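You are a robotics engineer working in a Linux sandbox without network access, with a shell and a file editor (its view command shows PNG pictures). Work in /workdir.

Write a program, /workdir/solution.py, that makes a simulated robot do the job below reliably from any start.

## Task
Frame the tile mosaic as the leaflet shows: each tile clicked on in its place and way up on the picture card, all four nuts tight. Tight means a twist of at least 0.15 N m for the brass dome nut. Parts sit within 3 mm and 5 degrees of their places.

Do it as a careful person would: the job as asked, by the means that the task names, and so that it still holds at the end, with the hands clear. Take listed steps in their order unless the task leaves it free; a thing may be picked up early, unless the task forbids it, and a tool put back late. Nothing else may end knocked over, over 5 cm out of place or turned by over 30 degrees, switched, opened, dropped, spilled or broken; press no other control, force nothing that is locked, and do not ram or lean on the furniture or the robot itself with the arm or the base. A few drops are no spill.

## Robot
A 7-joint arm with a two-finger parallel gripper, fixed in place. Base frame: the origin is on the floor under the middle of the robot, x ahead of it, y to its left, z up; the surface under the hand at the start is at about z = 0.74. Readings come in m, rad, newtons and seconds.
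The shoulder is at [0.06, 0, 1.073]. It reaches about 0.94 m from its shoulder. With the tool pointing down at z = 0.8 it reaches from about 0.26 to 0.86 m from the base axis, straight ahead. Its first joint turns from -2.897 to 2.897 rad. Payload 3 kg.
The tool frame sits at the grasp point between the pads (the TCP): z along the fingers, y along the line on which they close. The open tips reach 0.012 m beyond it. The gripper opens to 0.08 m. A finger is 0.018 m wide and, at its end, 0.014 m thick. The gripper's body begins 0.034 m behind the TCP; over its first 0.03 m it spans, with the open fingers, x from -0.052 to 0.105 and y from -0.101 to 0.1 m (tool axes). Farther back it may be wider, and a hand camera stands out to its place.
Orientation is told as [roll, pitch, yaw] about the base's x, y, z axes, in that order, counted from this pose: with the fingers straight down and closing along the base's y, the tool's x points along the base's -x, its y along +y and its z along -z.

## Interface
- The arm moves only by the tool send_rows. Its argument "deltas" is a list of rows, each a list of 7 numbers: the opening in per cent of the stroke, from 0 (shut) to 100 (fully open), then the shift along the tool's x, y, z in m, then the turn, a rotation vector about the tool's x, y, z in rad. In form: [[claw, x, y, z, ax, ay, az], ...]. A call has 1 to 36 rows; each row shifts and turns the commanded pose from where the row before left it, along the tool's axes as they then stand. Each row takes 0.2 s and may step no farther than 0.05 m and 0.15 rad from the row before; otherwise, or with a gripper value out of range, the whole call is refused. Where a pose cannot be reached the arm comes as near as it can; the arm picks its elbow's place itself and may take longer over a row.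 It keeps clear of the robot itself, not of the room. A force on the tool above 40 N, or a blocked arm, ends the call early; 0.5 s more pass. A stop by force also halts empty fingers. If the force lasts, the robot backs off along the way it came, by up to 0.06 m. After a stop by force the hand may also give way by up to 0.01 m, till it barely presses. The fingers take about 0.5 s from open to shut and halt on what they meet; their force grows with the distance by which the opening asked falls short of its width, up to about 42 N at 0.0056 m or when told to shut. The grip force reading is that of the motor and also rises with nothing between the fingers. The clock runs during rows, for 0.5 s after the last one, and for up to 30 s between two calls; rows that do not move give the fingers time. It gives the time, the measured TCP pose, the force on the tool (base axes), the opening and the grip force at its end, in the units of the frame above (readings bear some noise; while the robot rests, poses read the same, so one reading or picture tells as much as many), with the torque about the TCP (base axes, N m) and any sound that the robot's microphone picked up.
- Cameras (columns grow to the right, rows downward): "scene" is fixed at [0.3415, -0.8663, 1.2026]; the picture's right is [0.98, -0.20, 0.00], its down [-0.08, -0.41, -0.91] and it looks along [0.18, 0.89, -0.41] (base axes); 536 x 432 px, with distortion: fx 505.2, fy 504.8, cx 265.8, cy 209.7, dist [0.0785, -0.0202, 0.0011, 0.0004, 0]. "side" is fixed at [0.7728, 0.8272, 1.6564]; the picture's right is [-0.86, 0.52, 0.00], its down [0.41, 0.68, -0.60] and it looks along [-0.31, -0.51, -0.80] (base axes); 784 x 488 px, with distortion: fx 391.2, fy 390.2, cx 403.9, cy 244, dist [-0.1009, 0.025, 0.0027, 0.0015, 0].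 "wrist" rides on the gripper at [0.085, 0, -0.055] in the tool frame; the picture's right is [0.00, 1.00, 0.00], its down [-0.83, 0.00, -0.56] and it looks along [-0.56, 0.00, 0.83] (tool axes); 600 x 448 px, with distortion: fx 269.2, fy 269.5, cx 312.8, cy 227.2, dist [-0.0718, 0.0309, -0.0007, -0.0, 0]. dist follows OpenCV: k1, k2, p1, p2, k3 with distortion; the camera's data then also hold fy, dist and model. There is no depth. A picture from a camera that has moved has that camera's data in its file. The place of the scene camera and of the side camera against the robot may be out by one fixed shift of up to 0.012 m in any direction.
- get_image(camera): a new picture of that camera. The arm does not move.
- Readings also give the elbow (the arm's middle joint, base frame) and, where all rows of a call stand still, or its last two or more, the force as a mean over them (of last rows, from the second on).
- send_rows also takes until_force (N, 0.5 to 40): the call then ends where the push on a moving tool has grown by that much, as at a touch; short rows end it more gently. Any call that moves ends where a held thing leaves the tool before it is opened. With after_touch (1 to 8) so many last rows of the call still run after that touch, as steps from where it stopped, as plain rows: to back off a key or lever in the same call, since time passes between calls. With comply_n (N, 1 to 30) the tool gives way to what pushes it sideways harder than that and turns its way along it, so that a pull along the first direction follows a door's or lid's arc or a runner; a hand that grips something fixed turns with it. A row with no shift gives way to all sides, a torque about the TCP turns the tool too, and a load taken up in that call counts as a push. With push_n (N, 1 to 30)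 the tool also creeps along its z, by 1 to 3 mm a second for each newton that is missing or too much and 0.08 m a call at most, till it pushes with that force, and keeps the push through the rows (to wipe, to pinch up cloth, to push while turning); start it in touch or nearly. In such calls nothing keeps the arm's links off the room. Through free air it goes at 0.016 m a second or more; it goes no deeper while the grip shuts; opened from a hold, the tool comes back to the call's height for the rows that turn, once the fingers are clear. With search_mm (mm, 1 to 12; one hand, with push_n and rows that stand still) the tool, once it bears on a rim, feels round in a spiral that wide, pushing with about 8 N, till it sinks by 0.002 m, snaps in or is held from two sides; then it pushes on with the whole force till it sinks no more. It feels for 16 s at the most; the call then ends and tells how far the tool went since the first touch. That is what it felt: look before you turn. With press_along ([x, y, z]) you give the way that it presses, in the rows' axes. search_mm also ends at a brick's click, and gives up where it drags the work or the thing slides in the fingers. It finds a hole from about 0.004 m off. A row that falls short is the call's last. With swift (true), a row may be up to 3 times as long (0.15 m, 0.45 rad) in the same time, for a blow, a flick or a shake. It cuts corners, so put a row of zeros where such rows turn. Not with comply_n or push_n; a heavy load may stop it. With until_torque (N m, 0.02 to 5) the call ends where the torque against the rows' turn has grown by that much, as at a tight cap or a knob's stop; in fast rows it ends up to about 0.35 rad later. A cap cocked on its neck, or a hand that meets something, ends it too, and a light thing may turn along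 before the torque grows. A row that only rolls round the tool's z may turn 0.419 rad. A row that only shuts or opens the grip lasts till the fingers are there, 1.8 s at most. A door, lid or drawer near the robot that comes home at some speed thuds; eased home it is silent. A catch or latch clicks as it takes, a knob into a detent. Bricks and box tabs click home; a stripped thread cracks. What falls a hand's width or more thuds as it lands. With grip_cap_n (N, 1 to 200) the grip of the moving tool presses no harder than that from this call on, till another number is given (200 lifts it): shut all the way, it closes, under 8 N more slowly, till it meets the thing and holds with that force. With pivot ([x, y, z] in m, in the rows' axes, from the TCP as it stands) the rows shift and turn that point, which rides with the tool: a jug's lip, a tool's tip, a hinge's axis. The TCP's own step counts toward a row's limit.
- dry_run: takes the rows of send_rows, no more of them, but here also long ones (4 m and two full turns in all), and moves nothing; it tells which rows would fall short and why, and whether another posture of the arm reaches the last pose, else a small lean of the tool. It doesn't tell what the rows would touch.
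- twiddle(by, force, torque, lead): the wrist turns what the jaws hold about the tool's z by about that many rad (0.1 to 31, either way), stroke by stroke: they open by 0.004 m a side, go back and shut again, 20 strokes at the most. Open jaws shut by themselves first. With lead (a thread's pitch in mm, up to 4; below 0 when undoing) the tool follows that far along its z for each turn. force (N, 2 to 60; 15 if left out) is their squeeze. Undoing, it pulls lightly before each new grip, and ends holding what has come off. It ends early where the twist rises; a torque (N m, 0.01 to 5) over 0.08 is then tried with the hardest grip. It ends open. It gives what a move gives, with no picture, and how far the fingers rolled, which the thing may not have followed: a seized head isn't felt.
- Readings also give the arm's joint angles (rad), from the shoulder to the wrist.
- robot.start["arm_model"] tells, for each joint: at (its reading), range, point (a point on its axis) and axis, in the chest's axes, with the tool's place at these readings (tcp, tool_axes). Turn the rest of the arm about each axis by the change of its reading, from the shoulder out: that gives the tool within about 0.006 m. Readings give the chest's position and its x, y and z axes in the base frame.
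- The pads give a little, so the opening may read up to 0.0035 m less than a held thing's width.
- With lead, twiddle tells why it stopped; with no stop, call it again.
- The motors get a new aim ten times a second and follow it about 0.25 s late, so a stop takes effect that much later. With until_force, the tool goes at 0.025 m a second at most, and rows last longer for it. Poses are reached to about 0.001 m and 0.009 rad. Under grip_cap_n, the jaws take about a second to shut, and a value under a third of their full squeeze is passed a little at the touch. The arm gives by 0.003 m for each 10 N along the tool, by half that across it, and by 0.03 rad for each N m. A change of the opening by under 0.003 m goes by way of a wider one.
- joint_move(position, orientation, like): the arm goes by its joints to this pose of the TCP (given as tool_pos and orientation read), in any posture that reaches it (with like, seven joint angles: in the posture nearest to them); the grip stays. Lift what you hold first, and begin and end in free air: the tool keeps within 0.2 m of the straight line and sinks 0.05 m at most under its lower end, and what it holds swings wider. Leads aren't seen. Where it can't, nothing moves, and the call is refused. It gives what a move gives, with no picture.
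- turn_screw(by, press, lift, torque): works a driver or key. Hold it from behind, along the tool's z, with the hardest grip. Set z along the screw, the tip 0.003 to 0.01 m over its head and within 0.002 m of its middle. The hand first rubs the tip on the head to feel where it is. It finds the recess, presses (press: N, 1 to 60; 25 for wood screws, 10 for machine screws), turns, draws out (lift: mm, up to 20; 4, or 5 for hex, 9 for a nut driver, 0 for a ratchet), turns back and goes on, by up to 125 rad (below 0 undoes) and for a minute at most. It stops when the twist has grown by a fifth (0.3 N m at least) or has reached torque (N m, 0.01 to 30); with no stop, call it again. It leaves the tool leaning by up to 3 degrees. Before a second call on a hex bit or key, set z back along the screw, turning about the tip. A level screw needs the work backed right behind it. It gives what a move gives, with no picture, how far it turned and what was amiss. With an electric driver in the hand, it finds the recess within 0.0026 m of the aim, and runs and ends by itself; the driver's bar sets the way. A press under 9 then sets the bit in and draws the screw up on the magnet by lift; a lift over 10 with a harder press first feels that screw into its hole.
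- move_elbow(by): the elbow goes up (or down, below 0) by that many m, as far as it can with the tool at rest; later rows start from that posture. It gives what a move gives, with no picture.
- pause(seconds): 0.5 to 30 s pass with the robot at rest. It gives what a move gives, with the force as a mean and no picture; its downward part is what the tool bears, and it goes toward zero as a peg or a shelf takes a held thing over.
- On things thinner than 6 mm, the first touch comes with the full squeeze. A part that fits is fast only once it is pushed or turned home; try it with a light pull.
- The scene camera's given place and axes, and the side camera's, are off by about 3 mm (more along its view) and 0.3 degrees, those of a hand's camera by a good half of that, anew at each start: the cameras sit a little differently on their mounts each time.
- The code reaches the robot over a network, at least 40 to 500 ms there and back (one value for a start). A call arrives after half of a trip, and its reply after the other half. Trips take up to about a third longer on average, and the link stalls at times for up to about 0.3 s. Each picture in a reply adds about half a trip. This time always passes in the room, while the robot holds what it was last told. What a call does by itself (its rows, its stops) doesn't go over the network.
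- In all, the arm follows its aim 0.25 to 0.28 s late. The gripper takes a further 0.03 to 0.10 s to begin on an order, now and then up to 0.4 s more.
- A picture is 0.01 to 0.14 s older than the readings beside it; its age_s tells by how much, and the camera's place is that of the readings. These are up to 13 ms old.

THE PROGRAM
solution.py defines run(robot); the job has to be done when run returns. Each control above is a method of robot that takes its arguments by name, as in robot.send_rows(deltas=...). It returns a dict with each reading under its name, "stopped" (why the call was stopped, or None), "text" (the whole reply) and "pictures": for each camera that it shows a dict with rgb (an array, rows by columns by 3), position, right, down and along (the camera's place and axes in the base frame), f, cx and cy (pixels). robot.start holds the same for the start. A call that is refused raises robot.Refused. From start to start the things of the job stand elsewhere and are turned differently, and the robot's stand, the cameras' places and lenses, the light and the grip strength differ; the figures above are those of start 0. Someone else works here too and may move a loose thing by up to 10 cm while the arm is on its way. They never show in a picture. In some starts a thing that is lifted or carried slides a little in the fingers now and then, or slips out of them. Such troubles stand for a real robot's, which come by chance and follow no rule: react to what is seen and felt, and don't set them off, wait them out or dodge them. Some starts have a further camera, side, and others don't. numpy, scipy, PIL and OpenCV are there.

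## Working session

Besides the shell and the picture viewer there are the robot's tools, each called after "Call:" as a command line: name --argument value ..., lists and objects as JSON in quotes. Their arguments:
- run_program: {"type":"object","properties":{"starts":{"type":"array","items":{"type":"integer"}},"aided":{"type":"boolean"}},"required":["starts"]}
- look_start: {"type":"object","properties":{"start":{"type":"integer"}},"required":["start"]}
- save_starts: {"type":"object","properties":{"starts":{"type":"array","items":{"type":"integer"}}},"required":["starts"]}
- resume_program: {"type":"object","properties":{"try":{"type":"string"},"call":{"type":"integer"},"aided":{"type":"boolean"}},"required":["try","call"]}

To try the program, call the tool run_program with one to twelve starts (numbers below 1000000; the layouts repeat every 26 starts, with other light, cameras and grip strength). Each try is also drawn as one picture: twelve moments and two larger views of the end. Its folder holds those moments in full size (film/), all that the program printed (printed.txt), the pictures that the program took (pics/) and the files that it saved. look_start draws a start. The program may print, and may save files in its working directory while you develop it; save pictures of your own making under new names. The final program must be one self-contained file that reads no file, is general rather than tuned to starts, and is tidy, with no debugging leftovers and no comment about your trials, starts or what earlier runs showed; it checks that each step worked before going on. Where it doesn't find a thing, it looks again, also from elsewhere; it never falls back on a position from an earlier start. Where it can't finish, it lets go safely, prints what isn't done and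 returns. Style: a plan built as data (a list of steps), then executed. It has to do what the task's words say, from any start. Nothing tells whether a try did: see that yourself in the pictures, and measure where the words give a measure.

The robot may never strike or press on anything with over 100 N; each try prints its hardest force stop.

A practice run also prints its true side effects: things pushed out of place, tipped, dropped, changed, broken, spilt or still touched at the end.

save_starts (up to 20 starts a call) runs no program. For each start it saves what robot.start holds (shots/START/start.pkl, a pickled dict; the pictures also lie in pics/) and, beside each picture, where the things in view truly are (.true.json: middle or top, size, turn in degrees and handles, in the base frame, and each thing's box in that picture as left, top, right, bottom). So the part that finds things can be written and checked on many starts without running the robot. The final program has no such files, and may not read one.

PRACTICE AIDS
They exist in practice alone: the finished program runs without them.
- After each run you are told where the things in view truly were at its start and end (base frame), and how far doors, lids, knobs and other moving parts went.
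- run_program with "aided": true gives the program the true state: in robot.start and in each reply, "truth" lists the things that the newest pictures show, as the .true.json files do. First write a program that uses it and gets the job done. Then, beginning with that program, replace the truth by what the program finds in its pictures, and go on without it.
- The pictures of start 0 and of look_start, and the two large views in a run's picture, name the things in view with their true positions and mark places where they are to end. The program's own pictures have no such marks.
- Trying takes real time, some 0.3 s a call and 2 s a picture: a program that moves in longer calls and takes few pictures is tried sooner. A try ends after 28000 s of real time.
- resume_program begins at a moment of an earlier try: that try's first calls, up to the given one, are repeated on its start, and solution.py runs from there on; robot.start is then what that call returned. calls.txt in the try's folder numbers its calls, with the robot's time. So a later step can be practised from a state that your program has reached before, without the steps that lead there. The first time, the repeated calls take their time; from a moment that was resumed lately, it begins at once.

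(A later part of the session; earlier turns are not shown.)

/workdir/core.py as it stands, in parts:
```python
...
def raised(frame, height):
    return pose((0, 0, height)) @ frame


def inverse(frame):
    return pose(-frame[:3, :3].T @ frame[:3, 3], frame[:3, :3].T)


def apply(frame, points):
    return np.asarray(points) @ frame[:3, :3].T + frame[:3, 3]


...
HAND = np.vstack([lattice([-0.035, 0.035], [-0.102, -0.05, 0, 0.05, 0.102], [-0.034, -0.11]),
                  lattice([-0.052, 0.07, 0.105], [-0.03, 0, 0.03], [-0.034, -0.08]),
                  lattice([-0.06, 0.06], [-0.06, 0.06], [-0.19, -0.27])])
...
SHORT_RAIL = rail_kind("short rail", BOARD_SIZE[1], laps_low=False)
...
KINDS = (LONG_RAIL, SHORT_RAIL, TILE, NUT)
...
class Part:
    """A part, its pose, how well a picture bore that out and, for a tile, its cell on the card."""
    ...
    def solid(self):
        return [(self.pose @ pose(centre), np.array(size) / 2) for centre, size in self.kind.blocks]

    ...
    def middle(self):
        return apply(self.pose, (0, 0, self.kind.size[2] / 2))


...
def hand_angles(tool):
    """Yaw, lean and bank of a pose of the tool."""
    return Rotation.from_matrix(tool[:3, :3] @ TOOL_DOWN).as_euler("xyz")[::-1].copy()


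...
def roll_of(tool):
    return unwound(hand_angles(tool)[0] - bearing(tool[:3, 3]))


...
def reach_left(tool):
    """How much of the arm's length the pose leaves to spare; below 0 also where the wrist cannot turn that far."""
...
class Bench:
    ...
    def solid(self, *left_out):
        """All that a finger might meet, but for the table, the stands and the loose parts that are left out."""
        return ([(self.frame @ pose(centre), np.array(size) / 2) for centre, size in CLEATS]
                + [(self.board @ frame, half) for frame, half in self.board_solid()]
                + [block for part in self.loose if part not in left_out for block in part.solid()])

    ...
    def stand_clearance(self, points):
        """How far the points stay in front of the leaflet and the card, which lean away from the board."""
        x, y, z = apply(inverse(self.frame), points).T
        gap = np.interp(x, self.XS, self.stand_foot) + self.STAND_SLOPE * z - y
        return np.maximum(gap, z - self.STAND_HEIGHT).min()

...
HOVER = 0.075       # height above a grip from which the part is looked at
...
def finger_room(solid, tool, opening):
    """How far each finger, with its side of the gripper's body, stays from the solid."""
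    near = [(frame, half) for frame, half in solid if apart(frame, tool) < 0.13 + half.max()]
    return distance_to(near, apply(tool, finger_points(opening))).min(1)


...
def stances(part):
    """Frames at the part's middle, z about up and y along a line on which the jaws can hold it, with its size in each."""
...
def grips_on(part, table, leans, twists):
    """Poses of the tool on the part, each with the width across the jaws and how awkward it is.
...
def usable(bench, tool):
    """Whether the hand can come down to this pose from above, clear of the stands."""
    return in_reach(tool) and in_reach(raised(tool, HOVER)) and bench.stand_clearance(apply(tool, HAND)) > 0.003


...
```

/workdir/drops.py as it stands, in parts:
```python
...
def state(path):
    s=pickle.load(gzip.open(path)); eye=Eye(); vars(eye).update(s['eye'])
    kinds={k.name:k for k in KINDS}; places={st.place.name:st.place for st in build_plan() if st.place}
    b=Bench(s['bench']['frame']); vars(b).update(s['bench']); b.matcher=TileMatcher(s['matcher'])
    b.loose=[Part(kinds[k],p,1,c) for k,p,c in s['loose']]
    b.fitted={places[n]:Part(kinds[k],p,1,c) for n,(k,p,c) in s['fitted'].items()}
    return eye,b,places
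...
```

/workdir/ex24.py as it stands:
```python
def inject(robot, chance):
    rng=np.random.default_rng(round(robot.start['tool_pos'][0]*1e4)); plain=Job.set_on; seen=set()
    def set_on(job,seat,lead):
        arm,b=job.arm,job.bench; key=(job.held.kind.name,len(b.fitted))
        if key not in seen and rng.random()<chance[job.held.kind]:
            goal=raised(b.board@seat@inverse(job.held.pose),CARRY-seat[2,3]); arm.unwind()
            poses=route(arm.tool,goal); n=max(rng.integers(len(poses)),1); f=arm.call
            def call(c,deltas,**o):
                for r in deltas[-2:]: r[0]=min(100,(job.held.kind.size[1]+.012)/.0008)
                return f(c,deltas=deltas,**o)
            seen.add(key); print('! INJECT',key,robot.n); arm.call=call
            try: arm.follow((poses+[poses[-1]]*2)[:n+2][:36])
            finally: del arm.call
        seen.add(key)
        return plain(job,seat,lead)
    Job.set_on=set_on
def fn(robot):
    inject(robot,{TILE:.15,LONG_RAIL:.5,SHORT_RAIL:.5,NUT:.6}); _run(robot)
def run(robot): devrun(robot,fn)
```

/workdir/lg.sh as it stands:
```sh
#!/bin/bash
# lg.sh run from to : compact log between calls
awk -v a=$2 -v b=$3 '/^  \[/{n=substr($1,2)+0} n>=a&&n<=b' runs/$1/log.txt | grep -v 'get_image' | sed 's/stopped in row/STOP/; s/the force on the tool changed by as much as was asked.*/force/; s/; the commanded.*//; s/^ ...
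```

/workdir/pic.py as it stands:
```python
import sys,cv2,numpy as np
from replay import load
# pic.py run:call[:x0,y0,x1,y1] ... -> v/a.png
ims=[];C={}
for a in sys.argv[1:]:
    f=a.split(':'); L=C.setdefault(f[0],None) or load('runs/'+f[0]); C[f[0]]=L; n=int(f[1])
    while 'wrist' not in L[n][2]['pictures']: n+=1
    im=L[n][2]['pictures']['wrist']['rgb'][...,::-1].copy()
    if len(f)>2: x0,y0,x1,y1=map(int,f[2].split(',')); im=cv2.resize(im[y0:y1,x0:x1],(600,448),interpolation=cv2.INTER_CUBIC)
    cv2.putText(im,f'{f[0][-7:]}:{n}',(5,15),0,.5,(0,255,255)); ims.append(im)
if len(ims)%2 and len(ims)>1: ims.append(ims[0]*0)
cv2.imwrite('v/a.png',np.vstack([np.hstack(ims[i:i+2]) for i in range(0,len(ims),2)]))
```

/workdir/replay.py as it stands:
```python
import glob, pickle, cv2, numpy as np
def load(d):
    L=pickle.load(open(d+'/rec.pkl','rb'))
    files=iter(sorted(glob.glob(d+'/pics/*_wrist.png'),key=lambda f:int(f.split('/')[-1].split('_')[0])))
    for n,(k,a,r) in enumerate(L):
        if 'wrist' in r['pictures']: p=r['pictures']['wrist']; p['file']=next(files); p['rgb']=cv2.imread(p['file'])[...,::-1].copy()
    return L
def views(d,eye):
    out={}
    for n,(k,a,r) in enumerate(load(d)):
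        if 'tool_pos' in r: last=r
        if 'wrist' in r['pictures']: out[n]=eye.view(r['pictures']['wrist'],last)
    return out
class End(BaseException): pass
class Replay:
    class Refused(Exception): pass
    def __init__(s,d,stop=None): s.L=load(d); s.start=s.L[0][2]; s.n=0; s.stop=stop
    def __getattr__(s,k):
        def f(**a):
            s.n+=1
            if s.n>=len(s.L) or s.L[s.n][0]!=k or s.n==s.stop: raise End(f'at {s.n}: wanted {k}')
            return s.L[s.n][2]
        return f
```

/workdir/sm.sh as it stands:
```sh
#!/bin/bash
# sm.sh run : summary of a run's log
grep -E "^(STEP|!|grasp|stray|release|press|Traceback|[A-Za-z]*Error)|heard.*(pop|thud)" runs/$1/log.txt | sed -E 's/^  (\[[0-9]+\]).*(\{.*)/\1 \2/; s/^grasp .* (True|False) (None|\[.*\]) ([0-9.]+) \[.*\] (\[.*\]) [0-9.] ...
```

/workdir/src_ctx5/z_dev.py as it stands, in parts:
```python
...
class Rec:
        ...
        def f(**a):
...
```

Call:
run_program --starts '[110,112,114,116,117,120]' --aided true

```text
start 110: the program ran to its end; ended at 793 s after 337 calls; force stops 0; side effects: none; picture: runs/021_start110/film.png
truly, at the start (base frame, m): long frame rail middle [0.421, 0.173, 0.75], turned -91.0 degrees; short frame rail middle [0.645, 0.372, 0.75], turned -180.0 degrees; long frame rail middle [0.484, 0.172, 0.75], turned 93.0 degrees; short frame rail middle [0.521, -0.404, 0.75], turned 15.0 degrees; brass dome nut middle [0.568, 0.433, 0.747], turned 94.0 degrees; brass dome nut middle [0.663, 0.523, 0.747], turned -14.0 degrees; brass dome nut middle [0.403, -0.174, 0.747], turned 119.0 degrees; brass dome nut middle [0.751, -0.184, 0.747], turned -131.0 degrees; red poured tile middle [0.767, -0.102, 0.746], turned -139.0 degrees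; orange poured tile middle [0.73, 0.444, 0.746], turned -30.0 degrees; yellow poured tile middle [0.634, -0.126, 0.746], turned -167.0 degrees; green poured tile middle [0.437, 0.599, 0.746], turned -113.0 degrees; teal poured tile middle [0.55, 0.61, 0.746], turned 134.0 degrees; purple poured tile middle [0.714, -0.29, 0.746], turned -71.0 degrees; pink poured tile middle [0.501, 0.502, 0.746], turned -19.0 degrees; white poured tile middle [0.544, -0.28, 0.746], turned 137.0 degrees
truly, at the end (base frame, m): long frame rail middle [0.503, 0.165, 0.755], turned -89.0 degrees; short frame rail middle [0.645, 0.372, 0.75], turned -180.0 degrees; long frame rail middle [0.474, 0.179, 0.75], turned 92.0 degrees; short frame rail middle [0.521, -0.404, 0.75], turned 15.0 degrees; brass dome nut middle [0.568, 0.433, 0.747], turned 94.0 degrees; brass dome nut middle [0.663, 0.523, 0.747], turned -14.0 degrees; brass dome nut middle [0.403, -0.174, 0.747], turned 119.0 degrees; brass dome nut middle [0.751, -0.184, 0.747], turned -131.0 degrees; red poured tile middle [0.658, 0.282, 0.764], turned -90.0 degrees; orange poured tile middle [0.658, 0.216, 0.764], turned -90.0 degrees; yellow poured tile middle [0.658, 0.15, 0.764], turned -90.0 degrees; green poured tile middle [0.658, 0.084, 0.764], turned -90.0 degrees; teal poured tile middle [0.658, 0.018, 0.764], turned -90.0 degrees; purple poured tile middle [0.592, 0.282, 0.764], turned -90.0 degrees; pink poured tile middle [0.592, 0.216, 0.764], turned -90.0 degrees; white poured tile middle [0.592, 0.15, 0.764], turned -90.0 degrees
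! INJECT ('long rail', 10) 226
! lay the top rail: the part has slipped from the jaws
! lay the top rail: a finger met something beside the long rail
! lay the top rail: a finger met something beside the long rail
! lay the top rail: a finger met something beside the long rail
! lay the top rail: a finger met something beside the long rail
! lay the top rail: a finger met something beside the long rail
! lay the top rail: a finger met something beside the long rail
! Not done: lay the top rail; lay the bottom rail; lay the left rail; lay the right rail; put on the bottom left nut; tighten the bottom left nut; put on the top right nut; tighten the top right nut;

start 112: the program ran to its end; ended at 2100 s after 848 calls; force stops 0; side effects: none; picture: runs/021_start112/film.png
truly, at the start (base frame, m): long frame rail middle [0.414, 0.109, 0.75], turned -90.0 degrees; short frame rail middle [0.641, 0.384, 0.75], turned -13.0 degrees; long frame rail middle [0.469, 0.107, 0.75], turned -91.0 degrees; short frame rail middle [0.702, -0.205, 0.75], turned -169.0 degrees; brass dome nut middle [0.396, 0.53, 0.747], turned -69.0 degrees; brass dome nut middle [0.504, 0.623, 0.747], turned 95.0 degrees; brass dome nut middle [0.372, 0.154, 0.747], turned 85.0 degrees; brass dome nut middle [0.541, -0.228, 0.747], turned -85.0 degrees; red poured tile middle [0.618, -0.289, 0.746], turned 85.0 degrees; orange poured tile middle [0.682, 0.507, 0.746], turned -85.0 degrees; yellow poured tile middle [0.621, -0.419, 0.746], turned -154.0 degrees; green poured tile middle [0.531, 0.46, 0.746], turned -87.0 degrees; teal poured tile middle [0.606, 0.547, 0.746], turned -1.0 degrees; purple poured tile middle [0.428, -0.258, 0.746], turned -111.0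 degrees; pink poured tile middle [0.511, 0.559, 0.746], turned -115.0 degrees; white poured tile middle [0.516, -0.365, 0.746], turned -164.0 degrees
truly, at the end (base frame, m): long frame rail middle [0.539, 0.1, 0.762], turned -90.0 degrees; short frame rail middle [0.626, 0.284, 0.762], turned 0.0 degrees; long frame rail middle [0.71, 0.099, 0.762], turned -91.0 degrees; short frame rail middle [0.624, -0.084, 0.762], turned 180.0 degrees; brass dome nut middle [0.539, -0.084, 0.779], turned 81.0 degrees; brass dome nut middle [0.711, 0.283, 0.779], turned -21.0 degrees; brass dome nut middle [0.541, 0.284, 0.779], turned 47.0 degrees; brass dome nut middle [0.709, -0.085, 0.779], turned -116.0 degrees; red poured tile middle [0.659, 0.231, 0.764], turned -90.0 degrees; orange poured tile middle [0.659, 0.165, 0.764], turned -90.0 degrees; yellow poured tile middle [0.658, 0.099, 0.764], turned -90.0 degrees; green poured tile middle [0.658, 0.033, 0.764], turned -91.0 degrees; teal poured tile middle [0.657, -0.033, 0.764], turned -91.0 degrees; purple poured tile middle [0.593, 0.232, 0.764], turned -90.0 degrees; pink poured tile middle [0.593, 0.166, 0.764], turned -91.0 degrees; white poured tile middle [0.592, 0.1, 0.764], turned -91.0 degrees
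! click on tile 2 of the top row: the part has slipped from the jaws
! click on tile 5 of the top row: the part has slipped from the jaws
! click on tile 1 of the bottom row: the part has slipped from the jaws
! click on tile 1 of the bottom row: the part has slipped from the jaws
! lay the left rail: the part has slipped from the jaws
! INJECT ('nut', 16) 592
! put on the bottom right nut: the part has slipped from the jaws
! INJECT ('nut', 17) 721
! put on the top left nut: the part has slipped from the jaws
! put on the top left nut: the part has slipped from the jaws
! The mosaic is framed.

start 114: the program ran to its end; ended at 1701 s after 797 calls; force stops 0; side effects: none; picture: runs/021_start114/film.png
truly, at the start (base frame, m): long frame rail middle [0.365, 0.224, 0.75], turned -43.0 degrees; short frame rail middle [0.455, 0.532, 0.75], turned 44.0 degrees; long frame rail middle [0.517, 0.153, 0.75], turned -42.0 degrees; short frame rail middle [0.756, 0.113, 0.75], turned 52.0 degrees; brass dome nut middle [0.403, 0.568, 0.747], turned -54.0 degrees; brass dome nut middle [0.296, 0.388, 0.747], turned -114.0 degrees; brass dome nut middle [0.757, -0.01, 0.747], turned 64.0 degrees; brass dome nut middle [0.86, 0.124, 0.747], turned 114.0 degrees; red poured tile middle [0.812, 0.066, 0.746], turned 168.0 degrees; orange poured tile middle [0.321, 0.488, 0.746], turned 110.0 degrees; yellow poured tile middle [0.677, -0.087, 0.746], turned -49.0 degrees; green poured tile middle [0.413, 0.647, 0.746], turned 18.0 degrees; teal poured tile middle [0.311, 0.695, 0.746], turned 65.0 degrees; purple poured tile middle [0.734, -0.155, 0.746], turned -115.0 degrees; pink poured tile middle [0.182, 0.454, 0.746], turned -23.0 degrees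; white poured tile middle [0.911, -0.002, 0.746], turned -139.0 degrees
truly, at the end (base frame, m): long frame rail middle [0.523, 0.24, 0.762], turned -45.0 degrees; short frame rail middle [0.454, 0.431, 0.762], turned -135.0 degrees; long frame rail middle [0.644, 0.36, 0.762], turned -45.0 degrees; short frame rail middle [0.713, 0.17, 0.762], turned 45.0 degrees; brass dome nut middle [0.653, 0.11, 0.779], turned -126.0 degrees; brass dome nut middle [0.393, 0.371, 0.779], turned 178.0 degrees; brass dome nut middle [0.773, 0.229, 0.779], turned 59.0 degrees; brass dome nut middle [0.514, 0.49, 0.779], turned -141.0 degrees; red poured tile middle [0.514, 0.417, 0.764], turned -45.0 degrees; orange poured tile middle [0.56, 0.37, 0.764], turned -45.0 degrees; yellow poured tile middle [0.607, 0.323, 0.764], turned -45.0 degrees; green poured tile middle [0.653, 0.276, 0.764], turned -45.0 degrees; teal poured tile middle [0.7, 0.23, 0.764], turned -45.0 degrees; purple poured tile middle [0.467, 0.37, 0.764], turned -46.0 degrees; pink poured tile middle [0.513, 0.324, 0.764], turned -45.0 degrees; white poured tile middle [0.56, 0.277, 0.764], turned -45.0 degrees
! click on tile 5 of the bottom row: a finger met something beside the tile
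! INJECT ('tile', 7) 172
! click on tile 5 of the bottom row: the part has slipped from the jaws
! INJECT ('short rail', 12) 316
! lay the left rail: the part has slipped from the jaws
! INJECT ('short rail', 13) 376
! lay the right rail: the part has slipped from the jaws
! INJECT ('nut', 14) 410
! put on the bottom left nut: the part has slipped from the jaws
! INJECT ('nut', 15) 498
! put on the top right nut: the part has slipped from the jaws
! INJECT ('nut', 16) 596
! put on the bottom right nut: the part has slipped from the jaws
! The mosaic is framed.

start 116: the program ran to its end; ended at 0 s after 0 calls; force stops 0; side effects: none; picture: runs/021_start116/film.png
truly, at the start (base frame, m): long frame rail middle [0.27, 0.32, 0.75], turned -46.0 degrees; short frame rail middle [0.229, 0.637, 0.75], turned 45.0 degrees; long frame rail middle [0.298, 0.383, 0.75], turned -46.0 degrees; short frame rail middle [0.604, 0.302, 0.75], turned 46.0 degrees; brass dome nut middle [0.123, 0.535, 0.747], turned -3.0 degrees; brass dome nut middle [0.036, 0.646, 0.747], turned 112.0 degrees; brass dome nut middle [0.472, 0.103, 0.747], turned -116.0 degrees; brass dome nut middle [0.699, 0.22, 0.747], turned -79.0 degrees; red poured tile middle [0.669, 0.271, 0.746], turned 36.0 degrees; orange poured tile middle [0.186, 0.766, 0.746], turned 20.0 degrees; yellow poured tile middle [0.623, 0.098, 0.746], turned 13.0 degrees; green poured tile middle [-0.014, 0.579, 0.746], turned 29.0 degrees; teal poured tile middle [0.126, 0.695, 0.746], turned -109.0 degrees; purple poured tile middle [0.62, -0.01, 0.746], turned -40.0 degrees; pink poured tile middle [0.106, 0.818, 0.746], turned -68.0 degrees; white poured tile middle [0.56, 0.031,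 0.746], turned 53.0 degrees
truly, at the end (base frame, m): long frame rail middle [0.27, 0.32, 0.75], turned -46.0 degrees; short frame rail middle [0.229, 0.637, 0.75], turned 45.0 degrees; long frame rail middle [0.298, 0.383, 0.75], turned -46.0 degrees; short frame rail middle [0.604, 0.302, 0.75], turned 46.0 degrees; brass dome nut middle [0.123, 0.535, 0.747], turned -3.0 degrees; brass dome nut middle [0.036, 0.646, 0.747], turned 112.0 degrees; brass dome nut middle [0.472, 0.103, 0.747], turned -116.0 degrees; brass dome nut middle [0.699, 0.22, 0.747], turned -79.0 degrees; red poured tile middle [0.669, 0.271, 0.746], turned 36.0 degrees; orange poured tile middle [0.186, 0.766, 0.746], turned 20.0 degrees; yellow poured tile middle [0.623, 0.098, 0.746], turned 13.0 degrees; green poured tile middle [-0.014, 0.579, 0.746], turned 29.0 degrees; teal poured tile middle [0.126, 0.695, 0.746], turned -109.0 degrees; purple poured tile middle [0.62, -0.01, 0.746], turned -40.0 degrees; pink poured tile middle [0.106, 0.818, 0.746], turned -68.0 degrees; white poured tile middle [0.56, 0.031, 0.746], turned 53.0 degrees
.random._pcg64.PCG64.__init__
  File "numpy/random/bit_generator.pyx", line 535, in numpy.random.bit_generator.BitGenerator.__init__
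  File "numpy/random/bit_generator.pyx", line 315, in numpy.random.bit_generator.SeedSequence.__init__
  File "numpy/random/bit_generator.pyx", line 389, in numpy.random.bit_generator.SeedSequence.get_assembled_entropy
  File "numpy/random/bit_generator.pyx", line 140, in numpy.random.bit_generator._coerce_to_uint32_array
  File "numpy/random/bit_generator.pyx", line 70, in numpy.random.bit_generator._int_to_uint32_array
ValueError: expected non-negative integer

start 117: the program ran to its end; ended at 1135 s after 465 calls; force stops 0; side effects: none; picture: runs/021_start117/film.png
truly, at the start (base frame, m): long frame rail middle [0.375, 0.219, 0.75], turned -44.0 degrees; short frame rail middle [0.321, 0.555, 0.75], turned 19.0 degrees; long frame rail middle [0.438, 0.223, 0.75], turned -45.0 degrees; short frame rail middle [0.726, 0.156, 0.75], turned 44.0 degrees; brass dome nut middle [0.187, 0.376, 0.747], turned -108.0 degrees; brass dome nut middle [0.227, 0.447, 0.747], turned 101.0 degrees; brass dome nut middle [0.542, -0.013, 0.747], turned 75.0 degrees; brass dome nut middle [0.837, 0.248, 0.747], turned 68.0 degrees; red poured tile middle [0.849, -0.078, 0.746], turned 118.0 degrees; orange poured tile middle [0.318, 0.72, 0.746], turned 90.0 degrees; yellow poured tile middle [0.672, -0.002, 0.746], turned -94.0 degrees; green poured tile middle [0.129, 0.485, 0.746], turned -22.0 degrees; teal poured tile middle [0.2, 0.627, 0.746], turned 127.0 degrees; purple poured tile middle [0.864, 0.046, 0.746], turned -152.0 degrees; pink poured tile middle [0.05, 0.561, 0.746], turned 134.0 degrees; white poured tile middle [0.833, 0.168, 0.746], turned -123.0 degrees
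truly, at the end (base frame, m): long frame rail middle [0.573, 0.432, 0.762], turned -45.0 degrees; short frame rail middle [0.383, 0.503, 0.762], turned 45.0 degrees; long frame rail middle [0.453, 0.312, 0.762], turned -45.0 degrees; short frame rail middle [0.73, 0.126, 0.751], turned -130.0 degrees; brass dome nut middle [0.187, 0.376, 0.747], turned -108.0 degrees; brass dome nut middle [0.227, 0.447, 0.747], turned 101.0 degrees; brass dome nut middle [0.542, -0.013, 0.747], turned 75.0 degrees; brass dome nut middle [0.837, 0.248, 0.747], turned 68.0 degrees; red poured tile middle [0.443, 0.489, 0.764], turned -45.0 degrees; orange poured tile middle [0.489, 0.442, 0.764], turned -45.0 degrees; yellow poured tile middle [0.536, 0.396, 0.764], turned -45.0 degrees; green poured tile middle [0.583, 0.349, 0.764], turned -45.0 degrees; teal poured tile middle [0.629, 0.302, 0.764], turned -45.0 degrees; purple poured tile middle [0.396, 0.442, 0.764], turned -45.0 degrees; pink poured tile middle [0.443, 0.396, 0.764], turned -45.0 degrees; white poured tile middle [0.489, 0.349, 0.764], turned -45.0 degrees
! INJECT ('tile', 1) 42
! click on tile 2 of the top row: the part has slipped from the jaws
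! click on tile 4 of the top row: the jaws shut to 0.000 m, not on the tile
! INJECT ('tile', 5) 132
! click on tile 1 of the bottom row: the part has slipped from the jaws
! INJECT ('tile', 9) 238
! click on tile 4 of the bottom row: the part has slipped from the jaws
! INJECT ('short rail', 13) 359
! lay the right rail: the part has slipped from the jaws
! lay the right rail: the short rail cannot be gripped where it lies
! lay the right rail: the short rail cannot be gripped where it lies
! lay the right rail: the short rail cannot be gripped where it lies
! lay the right rail: the short rail cannot be gripped where it lies
! lay the right rail: the short rail cannot be gripped where it lies
! lay the right rail: the short rail cannot be gripped where it lies
! Not done: lay the right rail; put on the bottom left nut; tighten the bottom left nut; put on the top right nut; tighten the top right nut; put on the bottom right nut; tighten the bottom right nut;

start 120: the program ran to its end; ended at 1563 s after 737 calls; force stops 0; side effects: none; picture: runs/021_start120/film.png
truly, at the start (base frame, m): long frame rail middle [0.277, 0.292, 0.75], turned -48.0 degrees; short frame rail middle [0.263, 0.677, 0.75], turned 9.0 degrees; long frame rail middle [0.337, 0.322, 0.75], turned -45.0 degrees; short frame rail middle [0.657, 0.304, 0.75], turned 33.0 degrees; brass dome nut middle [0.104, 0.554, 0.747], turned -167.0 degrees; brass dome nut middle [-0.002, 0.607, 0.747], turned -67.0 degrees; brass dome nut middle [0.563, 0.008, 0.747], turned -73.0 degrees; brass dome nut middle [0.703, -0.017, 0.747], turned 54.0 degrees; red poured tile middle [0.803, 0.307, 0.746], turned -60.0 degrees; orange poured tile middle [0.016, 0.791,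 0.746], turned 107.0 degrees; yellow poured tile middle [0.762, 0.086, 0.746], turned 74.0 degrees; green poured tile middle [0.184, 0.534, 0.746], turned 62.0 degrees; teal poured tile middle [0.093, 0.68, 0.746], turned 96.0 degrees; purple poured tile middle [0.636, 0.095, 0.746], turned 138.0 degrees; pink poured tile middle [0.072, 0.487, 0.746], turned 118.0 degrees; white poured tile middle [0.865, 0.193, 0.746], turned 147.0 degrees
truly, at the end (base frame, m): long frame rail middle [0.381, 0.383, 0.762], turned -45.0 degrees; short frame rail middle [0.312, 0.573, 0.762], turned 45.0 degrees; long frame rail middle [0.502, 0.503, 0.762], turned -45.0 degrees; short frame rail middle [0.571, 0.313, 0.762], turned 45.0 degrees; brass dome nut middle [0.252, 0.513, 0.779], turned 145.0 degrees; brass dome nut middle [0.372, 0.633, 0.779], turned -110.0 degrees; brass dome nut middle [0.632, 0.372, 0.779], turned -78.0 degrees; brass dome nut middle [0.511, 0.252, 0.779], turned 92.0 degrees; red poured tile middle [0.372, 0.559, 0.764], turned -45.0 degrees; orange poured tile middle [0.418, 0.512, 0.764], turned -45.0 degrees; yellow poured tile middle [0.465, 0.465, 0.764], turned -45.0 degrees; green poured tile middle [0.512, 0.419, 0.764], turned -45.0 degrees; teal poured tile middle [0.558, 0.372, 0.764], turned -45.0 degrees; purple poured tile middle [0.325, 0.513, 0.764], turned -45.0 degrees; pink poured tile middle [0.372, 0.466, 0.764], turned -45.0 degrees; white poured tile middle [0.418, 0.419, 0.764], turned -45.0 degrees
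! INJECT ('tile', 1) 45
! click on tile 2 of the top row: the part has slipped from the jaws
! click on tile 4 of the bottom row: the part has slipped from the jaws
! INJECT ('nut', 14) 392
! put on the bottom left nut: the part has slipped from the jaws
! INJECT ('nut', 16) 549
! put on the bottom right nut: the part has slipped from the jaws
! put on the bottom right nut: the nut does not lie as it did
! INJECT ('nut', 17) 652
! put on the top left nut: the part has slipped from the jaws
! The mosaic is framed.
```

```bash
cd /workdir; sed -i 's/rng=np.random.default_rng(round(/rng=np.random.default_rng(10000+round(/' ex24.py; ./sm.sh 021_start110 | head -24; ./lg.sh 021_start110 238 245 190; echo; ./sm.sh 021_start117 | tail -22 | head -8; for r in 112 114 117 120; do ./sm.sh 021_start$r | grep -E "^(release|press)|pop" | tr '\n' ';'; echo; done; python pic.py 021_start110:231 021_start110:233 021_start117:364 021_start117:366
```

```text
STEP click on tile 1 of the top row 20
 g True None 1.04 [-0.8592 0. 0. ]
STEP click on tile 2 of the top row 36
 g True None 2.39 [1.0542 0. 0. ]
release None 0.0
[51] {'heard': 'pop'}
press 1 2
press 1 2
STEP click on tile 2 of the bottom row 151
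 g True None 1.33 [2.8177 0. 0. ]
release None 0.0
STEP click on tile 4 of the bottom row 172
 g False None 2.56 [-3.0387 0.7 0. ]
stray 4 [-361.8987 -52.3485 6.746 ] 0.02 False True
 g True None 1.43 [1.6749 0. 0. ]
release 0.003940985447532138 0.0039
press 9 10
STEP lay the top rail 217
 g True None 0.65 [1.5814 0. 0. ]
! INJECT ('long rail', 10) 226
! lay the top rail: the part has slipped from the jaws
STEP lay the top rail 227
stray 4 [ -15.6971 -120.3415 16.4404] 1.97 False False
 g False [-0.0231 0.0096 0. ] 0.03 [-3.0867 0.5 0. ]
TILT long frame rail [0.505 0.165 0.756] -88.0 113
[239] n=29 claw=80.0 sum=[-34.   32.   73.8] | t 505.1 [0.4763 0.1714 0.8495] [-0.001 0.502 -3.089] F [-0.22 -0.02 -0.06] M [-0.02 0.0 0.01] w 0.0799  
TILT long frame rail [0.505 0.165 0.756] -88.0 113
close 0.96 [-3.3056  0.3651  0.    ]
[241] n=5 claw=60.0 sum=[-26.7  -0.5  43.3] | t 506.9 [0.4736 0.1722 0.7985] [-0.002 0.503 -3.1] F [-0.03 0.01 -0.31] M [-0.01 0.0 0.01] w 0.0604  
[242] until_force=3 n=17 claw=60.0 sum=[-15.4   0.1  28. ] | t 510.5 [0.4737 0.1719 0.7751] [-0.002 0.503 -3.1] F [-0.4 -0.6 0.0] M [-0.01 -0.01 0.04] w 0.0604 STOP 15: force
[243] push_n=5 n=7 claw=60.0 sum=[-19.9 -10.5 -10.9] | t 512.5 [0.4529 0.1812 0.7699] [-0.002 0.503 -3.1] F [0.5 -0.2 -0.3] M [0.03 0.01 0.0] w 0.0604  
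[244] n=4 claw=60.0 sum=[ 36.2  -0.1 -65.7] | t 513.9 [0.4529 0.1814 0.8454] [-0.002 0.501 -3.099] F [0.5 0.1 0.3] M [0.04 -0.05 -0.02] w 0.0604  
[245] n=36 claw=60.0 sum=[  47.   -18.6 -142.6] | t 521.7 [0.5029 0.1721 0.9997] [0.002 0.197 -1.143] F [0.2 -0.7 -0.1] M [0.03 -0.01 -0.01] w 0.0604  

stray 4 [329.2292 -4.7564 14.4804] 1.88 False False
 g False None 0.61 [-2.7009 0. -0.1598]
stray 4 [331.9183 -24.1046 11.7896] 1.57 False False
 g False None 0.0 [0.6242 0. 0.0015]
stray 4 [326.9621 -18.3764 11.4999] 1.59 False False
! lay the right rail: the short rail cannot be gripped where it lies
STEP lay the right rail 420
stray 4 [326.978 -18.2674 11.467 ] 1.58 False False
release None 0.0;[283] {'heard': 'pop'};press 8 9;press 8 9;press 8 9;press 8 9;release 0.002734798709951588 0.0027;press 9 10;release 0.010947094320483878 0.0289;release 0.011951673232973073 0.0289;release 0.010761096958854289 0.0186;release 0.01085667972467401 0.0188;
release 0.002327910398217955 0.0023;press 8 9;release 0.0028934425575332734 0.0029;press 9 10;release 0.010841609502025623 0.0286;release 0.01072651282324583 0.0293;release 0.010840880428025756 0.0187;release 0.00794914707244064 0.0189;
release 0.0026930745498588505 0.0027;press 1 2;release 0.0037032740673286846 0.0037;press 8 9;release 0.0021521780342505592 0.0022;press 9 10;release 0.010886990680428598 0.0287;release 0.01098630199993897 0.03;release 0.010604563508311241 0.0202;
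press 3 4;release 0.003206647002385107 0.0032;press 8 9;release 0.0027582423406166756 0.0028;[270] {'heard': 'pop'};press 8 10;press 9 10;press 9 10;release 0.007744865902499184 0.029;release 0.011993337775952923 0.029;release 0.010474406557573413 0.019;release 0.01191475453114782 0.0189;
```

View /workdir/v/a.png

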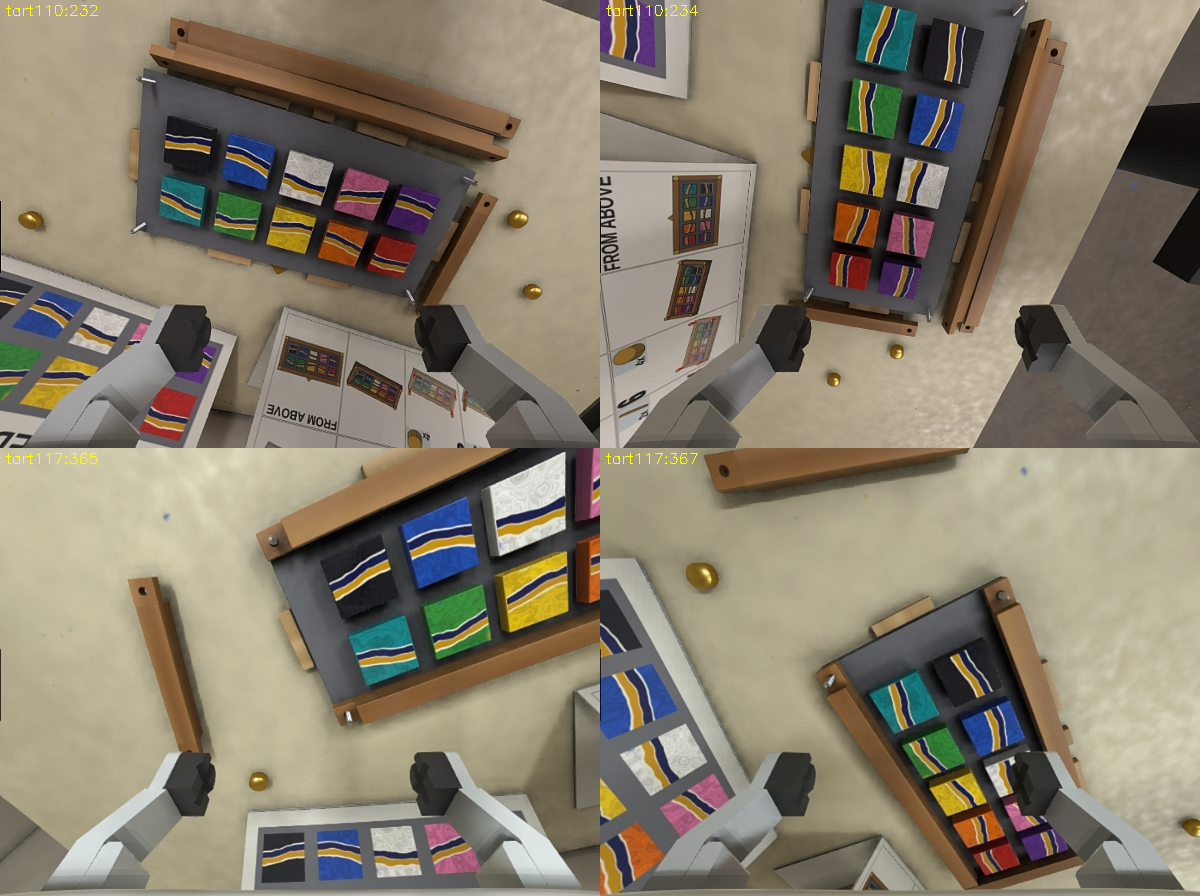

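```bash
cd /workdir; ./sm.sh 021_start117 | grep -A12 "INJECT ('short"; awk '/INJECT \(.short/{p=1} p' runs/021_start117/log.txt | grep -E "TILT|^held|^close|grip_cap|until_force" | uniq | head -36 | sed 's/stopped in row/STOP/; s/the force on the tool changed.*//' | cut -c1-200; cat > t45.py <<'E'
from drops import *
import sys
def st(path):
    eye,b,places=state(path); s=pickle.load(gzip.open(path)); kinds={k.name:k for k in KINDS}
    return eye,b,places,s
if __name__=='__main__':
    eye,b,places,s=st('runs/021_start117/state_420.pkz')
    k,p,c=s['stray']; print(k,p,len(b.loose))
    part=Part(SHORT_RAIL,p); b.loose.append(part)
    print([(f[:3,2],sz) for f,sz in stances(part)])
    G=list(grips_on(part,b.frame[2,3],(0,.3),[(0,0)])); print(len(G),sum(usable(b,t) for t,_,_ in G))
    print([finger_room(b.solid(part),t,w+.018) for t,w,_ in G[:3]])
    print([(q.kind.name,np.round(apply(inverse(b.frame),q.middle()),3)) for q in b.loose])
E
python t45.py
```

```text
! INJECT ('short rail', 13) 359
! lay the right rail: the part has slipped from the jaws
STEP lay the right rail 360
stray 4 [329.2292 -4.7564 14.4804] 1.88 False False
 g False None 0.61 [-2.7009 0. -0.1598]
stray 4 [331.9183 -24.1046 11.7896] 1.57 False False
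 g False None 0.0 [0.6242 0. 0.0015]
stray 4 [326.9621 -18.3764 11.4999] 1.59 False False
! lay the right rail: the short rail cannot be gripped where it lies
STEP lay the right rail 420
stray 4 [326.978 -18.2674 11.467 ] 1.58 False False
! lay the right rail: the short rail cannot be gripped where it lies
STEP lay the right rail 429
close 0.66 [-0.67  -2.582  0.   ]
  [377] send until_force=6 n=8 claw=41.3 sum=[-0.   3.8 23.2] | t 883.7 [0.7411, 0.1293, 0.7665] [-0.162, 0.002, -2.704] F [0.3, 0.0, 0.5] M [-0.04, 0.01, -0.01] w 0.0415  
  [378] send grip_cap_n=24 n=1 claw=0.0 sum=[0. 0. 0.] | t 885.2 [0.7416, 0.1293, 0.7668] [-0.161, -0.003, -2.696] F [0.06, 0.26, 1.65] M [0.0, -0.1, 0.01] w 0.0214  
  [379] send grip_cap_n=200 n=1 claw=0.0 sum=[0. 0. 0.] | t 886.0 [0.7416, 0.1293, 0.7668] [-0.161, -0.003, -2.696] F [0.48, 0.63, 2.53] M [0.01, -0.1, 0.04] w 0.0214  
  TILT short frame rail [0.738, 0.11, 0.863] 45.0 65
held short rail [0.3892 0.3339 0.3304] [0.0655 1.8033 0.6216] 0.82 0.82
  [383] send until_force=3 n=15 claw=0.0 sum=[ -0.4 -47.1  30.3] | t 895.2 [0.7305, 0.1225, 0.8155] [1.0, 0.007, -2.353] F [0.3, 0.6, 0.2] M [0.0, -0.01, 0.03] w 0.0215  
  [384] send until_force=3 n=6 claw=0.0 sum=[-0.  -5.3  3.4] | t 897.0 [0.7302, 0.1232, 0.8096] [1.0, 0.007, -2.351] F [-0.6, 0.3, -0.8] M [-0.01, 0.01, -0.02] w 0.0215  
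  TILT short frame rail [0.729, 0.118, 0.751] 36.0 90
close 0.97 [-0.2527  0.0943  0.    ]
  [402] send until_force=6 n=8 claw=38.0 sum=[ 0.1  0.  23.4] | t 947.9 [0.7298, 0.1181, 0.7645] [0.002, -0.003, 0.623] F [0.2, 0.6, 0.4] M [0.01, -0.04, 0.01] w 0.0382  
  [403] send grip_cap_n=24 n=1 claw=0.0 sum=[0. 0. 0.] | t 949.0 [0.7298, 0.118, 0.7646] [0.0, -0.003, 0.623] F [-0.07, 0.29, -0.11] M [0.0, 0.06, -0.03] w 0.0192  
  [404] send grip_cap_n=200 n=1 claw=0.0 sum=[0. 0. 0.] | t 949.9 [0.7298, 0.118, 0.7646] [0.0, -0.003, 0.623] F [-0.19, 0.08, -0.11] M [-0.02, -0.05, -0.03] w 0.0192  
  TILT short frame rail [0.738, 0.115, 0.864] -136.0 33
held short rail [-0.5643  0.4322  1.0773] [-0.0197 -9.3052 -0.2631] 0.96 0.96
  [408] send until_force=3 n=15 claw=0.0 sum=[  0.2 -47.1  30.3] | t 962.7 [0.7311, 0.1231, 0.8157] [1.002, -0.004, -2.374] F [-0.6, 0.3, -0.2] M [0.02, 0.0, 0.0] w 0.0192  
  [409] send until_force=3 n=6 claw=0.0 sum=[ 0.  -5.5  3.5] | t 964.5 [0.7306, 0.1238, 0.8092] [1.002, -0.004, -2.375] F [-0.3, 0.2, -0.2] M [-0.02, -0.03, 0.04] w 0.0192  
  TILT short frame rail [0.73, 0.126, 0.751] -130.0 90
short rail [[ 0.64708394  0.01638741  0.76224263  0.72240127]
 [ 0.76241172 -0.00960931 -0.64702089  0.13257782]
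 [-0.00327837  0.99981954 -0.01871198  0.751435  ]
 [ 0.          0.          0.          1.        ]] 4
[(array([ 0.01638741, -0.00960931,  0.99981954]), array([0.192, 0.02 , 0.022])), (array([ 0.01638741, -0.00960931,  0.99981954]), array([0.192, 0.02 , 0.022]))]
40 0
[array([0.04367126, 0.04388839]), array([0.07613277, 0.04192969]), array([0.0476258 , 0.04784081])]
[('nut', array([-0.256, -0.149,  0.007])), ('nut', array([0.316, 0.143, 0.007])), ('nut', array([-0.234, -0.228,  0.007])), ('nut', array([ 0.293, -0.251,  0.007])), ('short rail', array([ 0.327, -0.018,  0.011]))]
```

```bash
cd /workdir; cat >> t45.py <<'E'
    for t,w,c in G[:1]+G[20:21]: print(t[:3,3],hand_angles(t),reach_left(t),reach_left(raised(t,HOVER)),b.stand_clearance(apply(t,HAND)),roll_of(t))
    print(np.round(b.stand_foot[360::12],3))
    for n in (18,20,14,16,22):
        try: print(n,np.round(st(f'runs/021_start117/state_{n}.pkz')[1].stand_foot[360::12],3))
        except Exception: pass
    cv2.imwrite('v/a.png',np.uint8(np.dstack([b.bare,b.table,b.YS[:,None]>b.stand_foot])*200)[::-1])
E
python t45.py | tail -9; grep -n -A9 "INJECT ('short" runs/021_start117/log.txt | tail -1;  awk '/INJECT \(.short/{p=1} p' runs/021_start117/log.txt | grep -E "^   \[|TILT" | head -3
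```

```text
[0.4   0.292 0.286 0.278 0.27  0.262 0.254 0.246 0.238 0.23  0.222 0.214
 0.206 0.202 0.202 0.202 0.24  0.354 0.354 0.354 0.4   0.4   0.4   0.4
 0.4   0.4   0.4   0.4   0.4   0.4   0.4  ]
20 [0.4   0.292 0.286 0.278 0.27  0.262 0.254 0.246 0.238 0.23  0.222 0.214
 0.206 0.2   0.2   0.2   0.24  0.354 0.354 0.354 0.4   0.4   0.4   0.4
 0.4   0.4   0.4   0.358 0.222 0.4   0.4  ]
14 [0.4   0.292 0.284 0.276 0.268 0.26  0.252 0.246 0.238 0.228 0.222 0.214
 0.204 0.198 0.198 0.198 0.202 0.232 0.262 0.292 0.324 0.354 0.4   0.4
 0.4   0.4   0.4   0.334 0.222 0.4   0.4  ]
554-  [366] send n=16 claw=80.0 sum=[ 1.2 17.3  0.1] | t 848.3 [0.6374, 0.2532, 0.9222] [-0.002, 0.202, 1.888] F [-0.15, -0.24, -0.01] M [0.0, 0.0, 0.01] w 0.0796  
   [329.  -5.   7.] 1.88 0.62
  TILT short frame rail [0.738, 0.11, 0.863] 45.0 65
  TILT short frame rail [0.729, 0.118, 0.751] 36.0 90
```

```bash
cd /workdir; python t45.py | sed -n 9,12p
```

```text
[0.75607824 0.15645877 0.76311464] [-2.27461569  0.         -0.01871307] -1.0 -1.0 0.09827799137768017 3.7874723713778646
[0.75607824 0.15645877 0.76311464] [-2.27461569  0.         -0.01871307] -1.0 -1.0 0.09827799137768017 3.7874723713778637
[0.4   0.292 0.286 0.278 0.27  0.262 0.254 0.246 0.238 0.23  0.222 0.214
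 0.206 0.202 0.202 0.202 0.24  0.354 0.354 0.354 0.4   0.4   0.4   0.4
```

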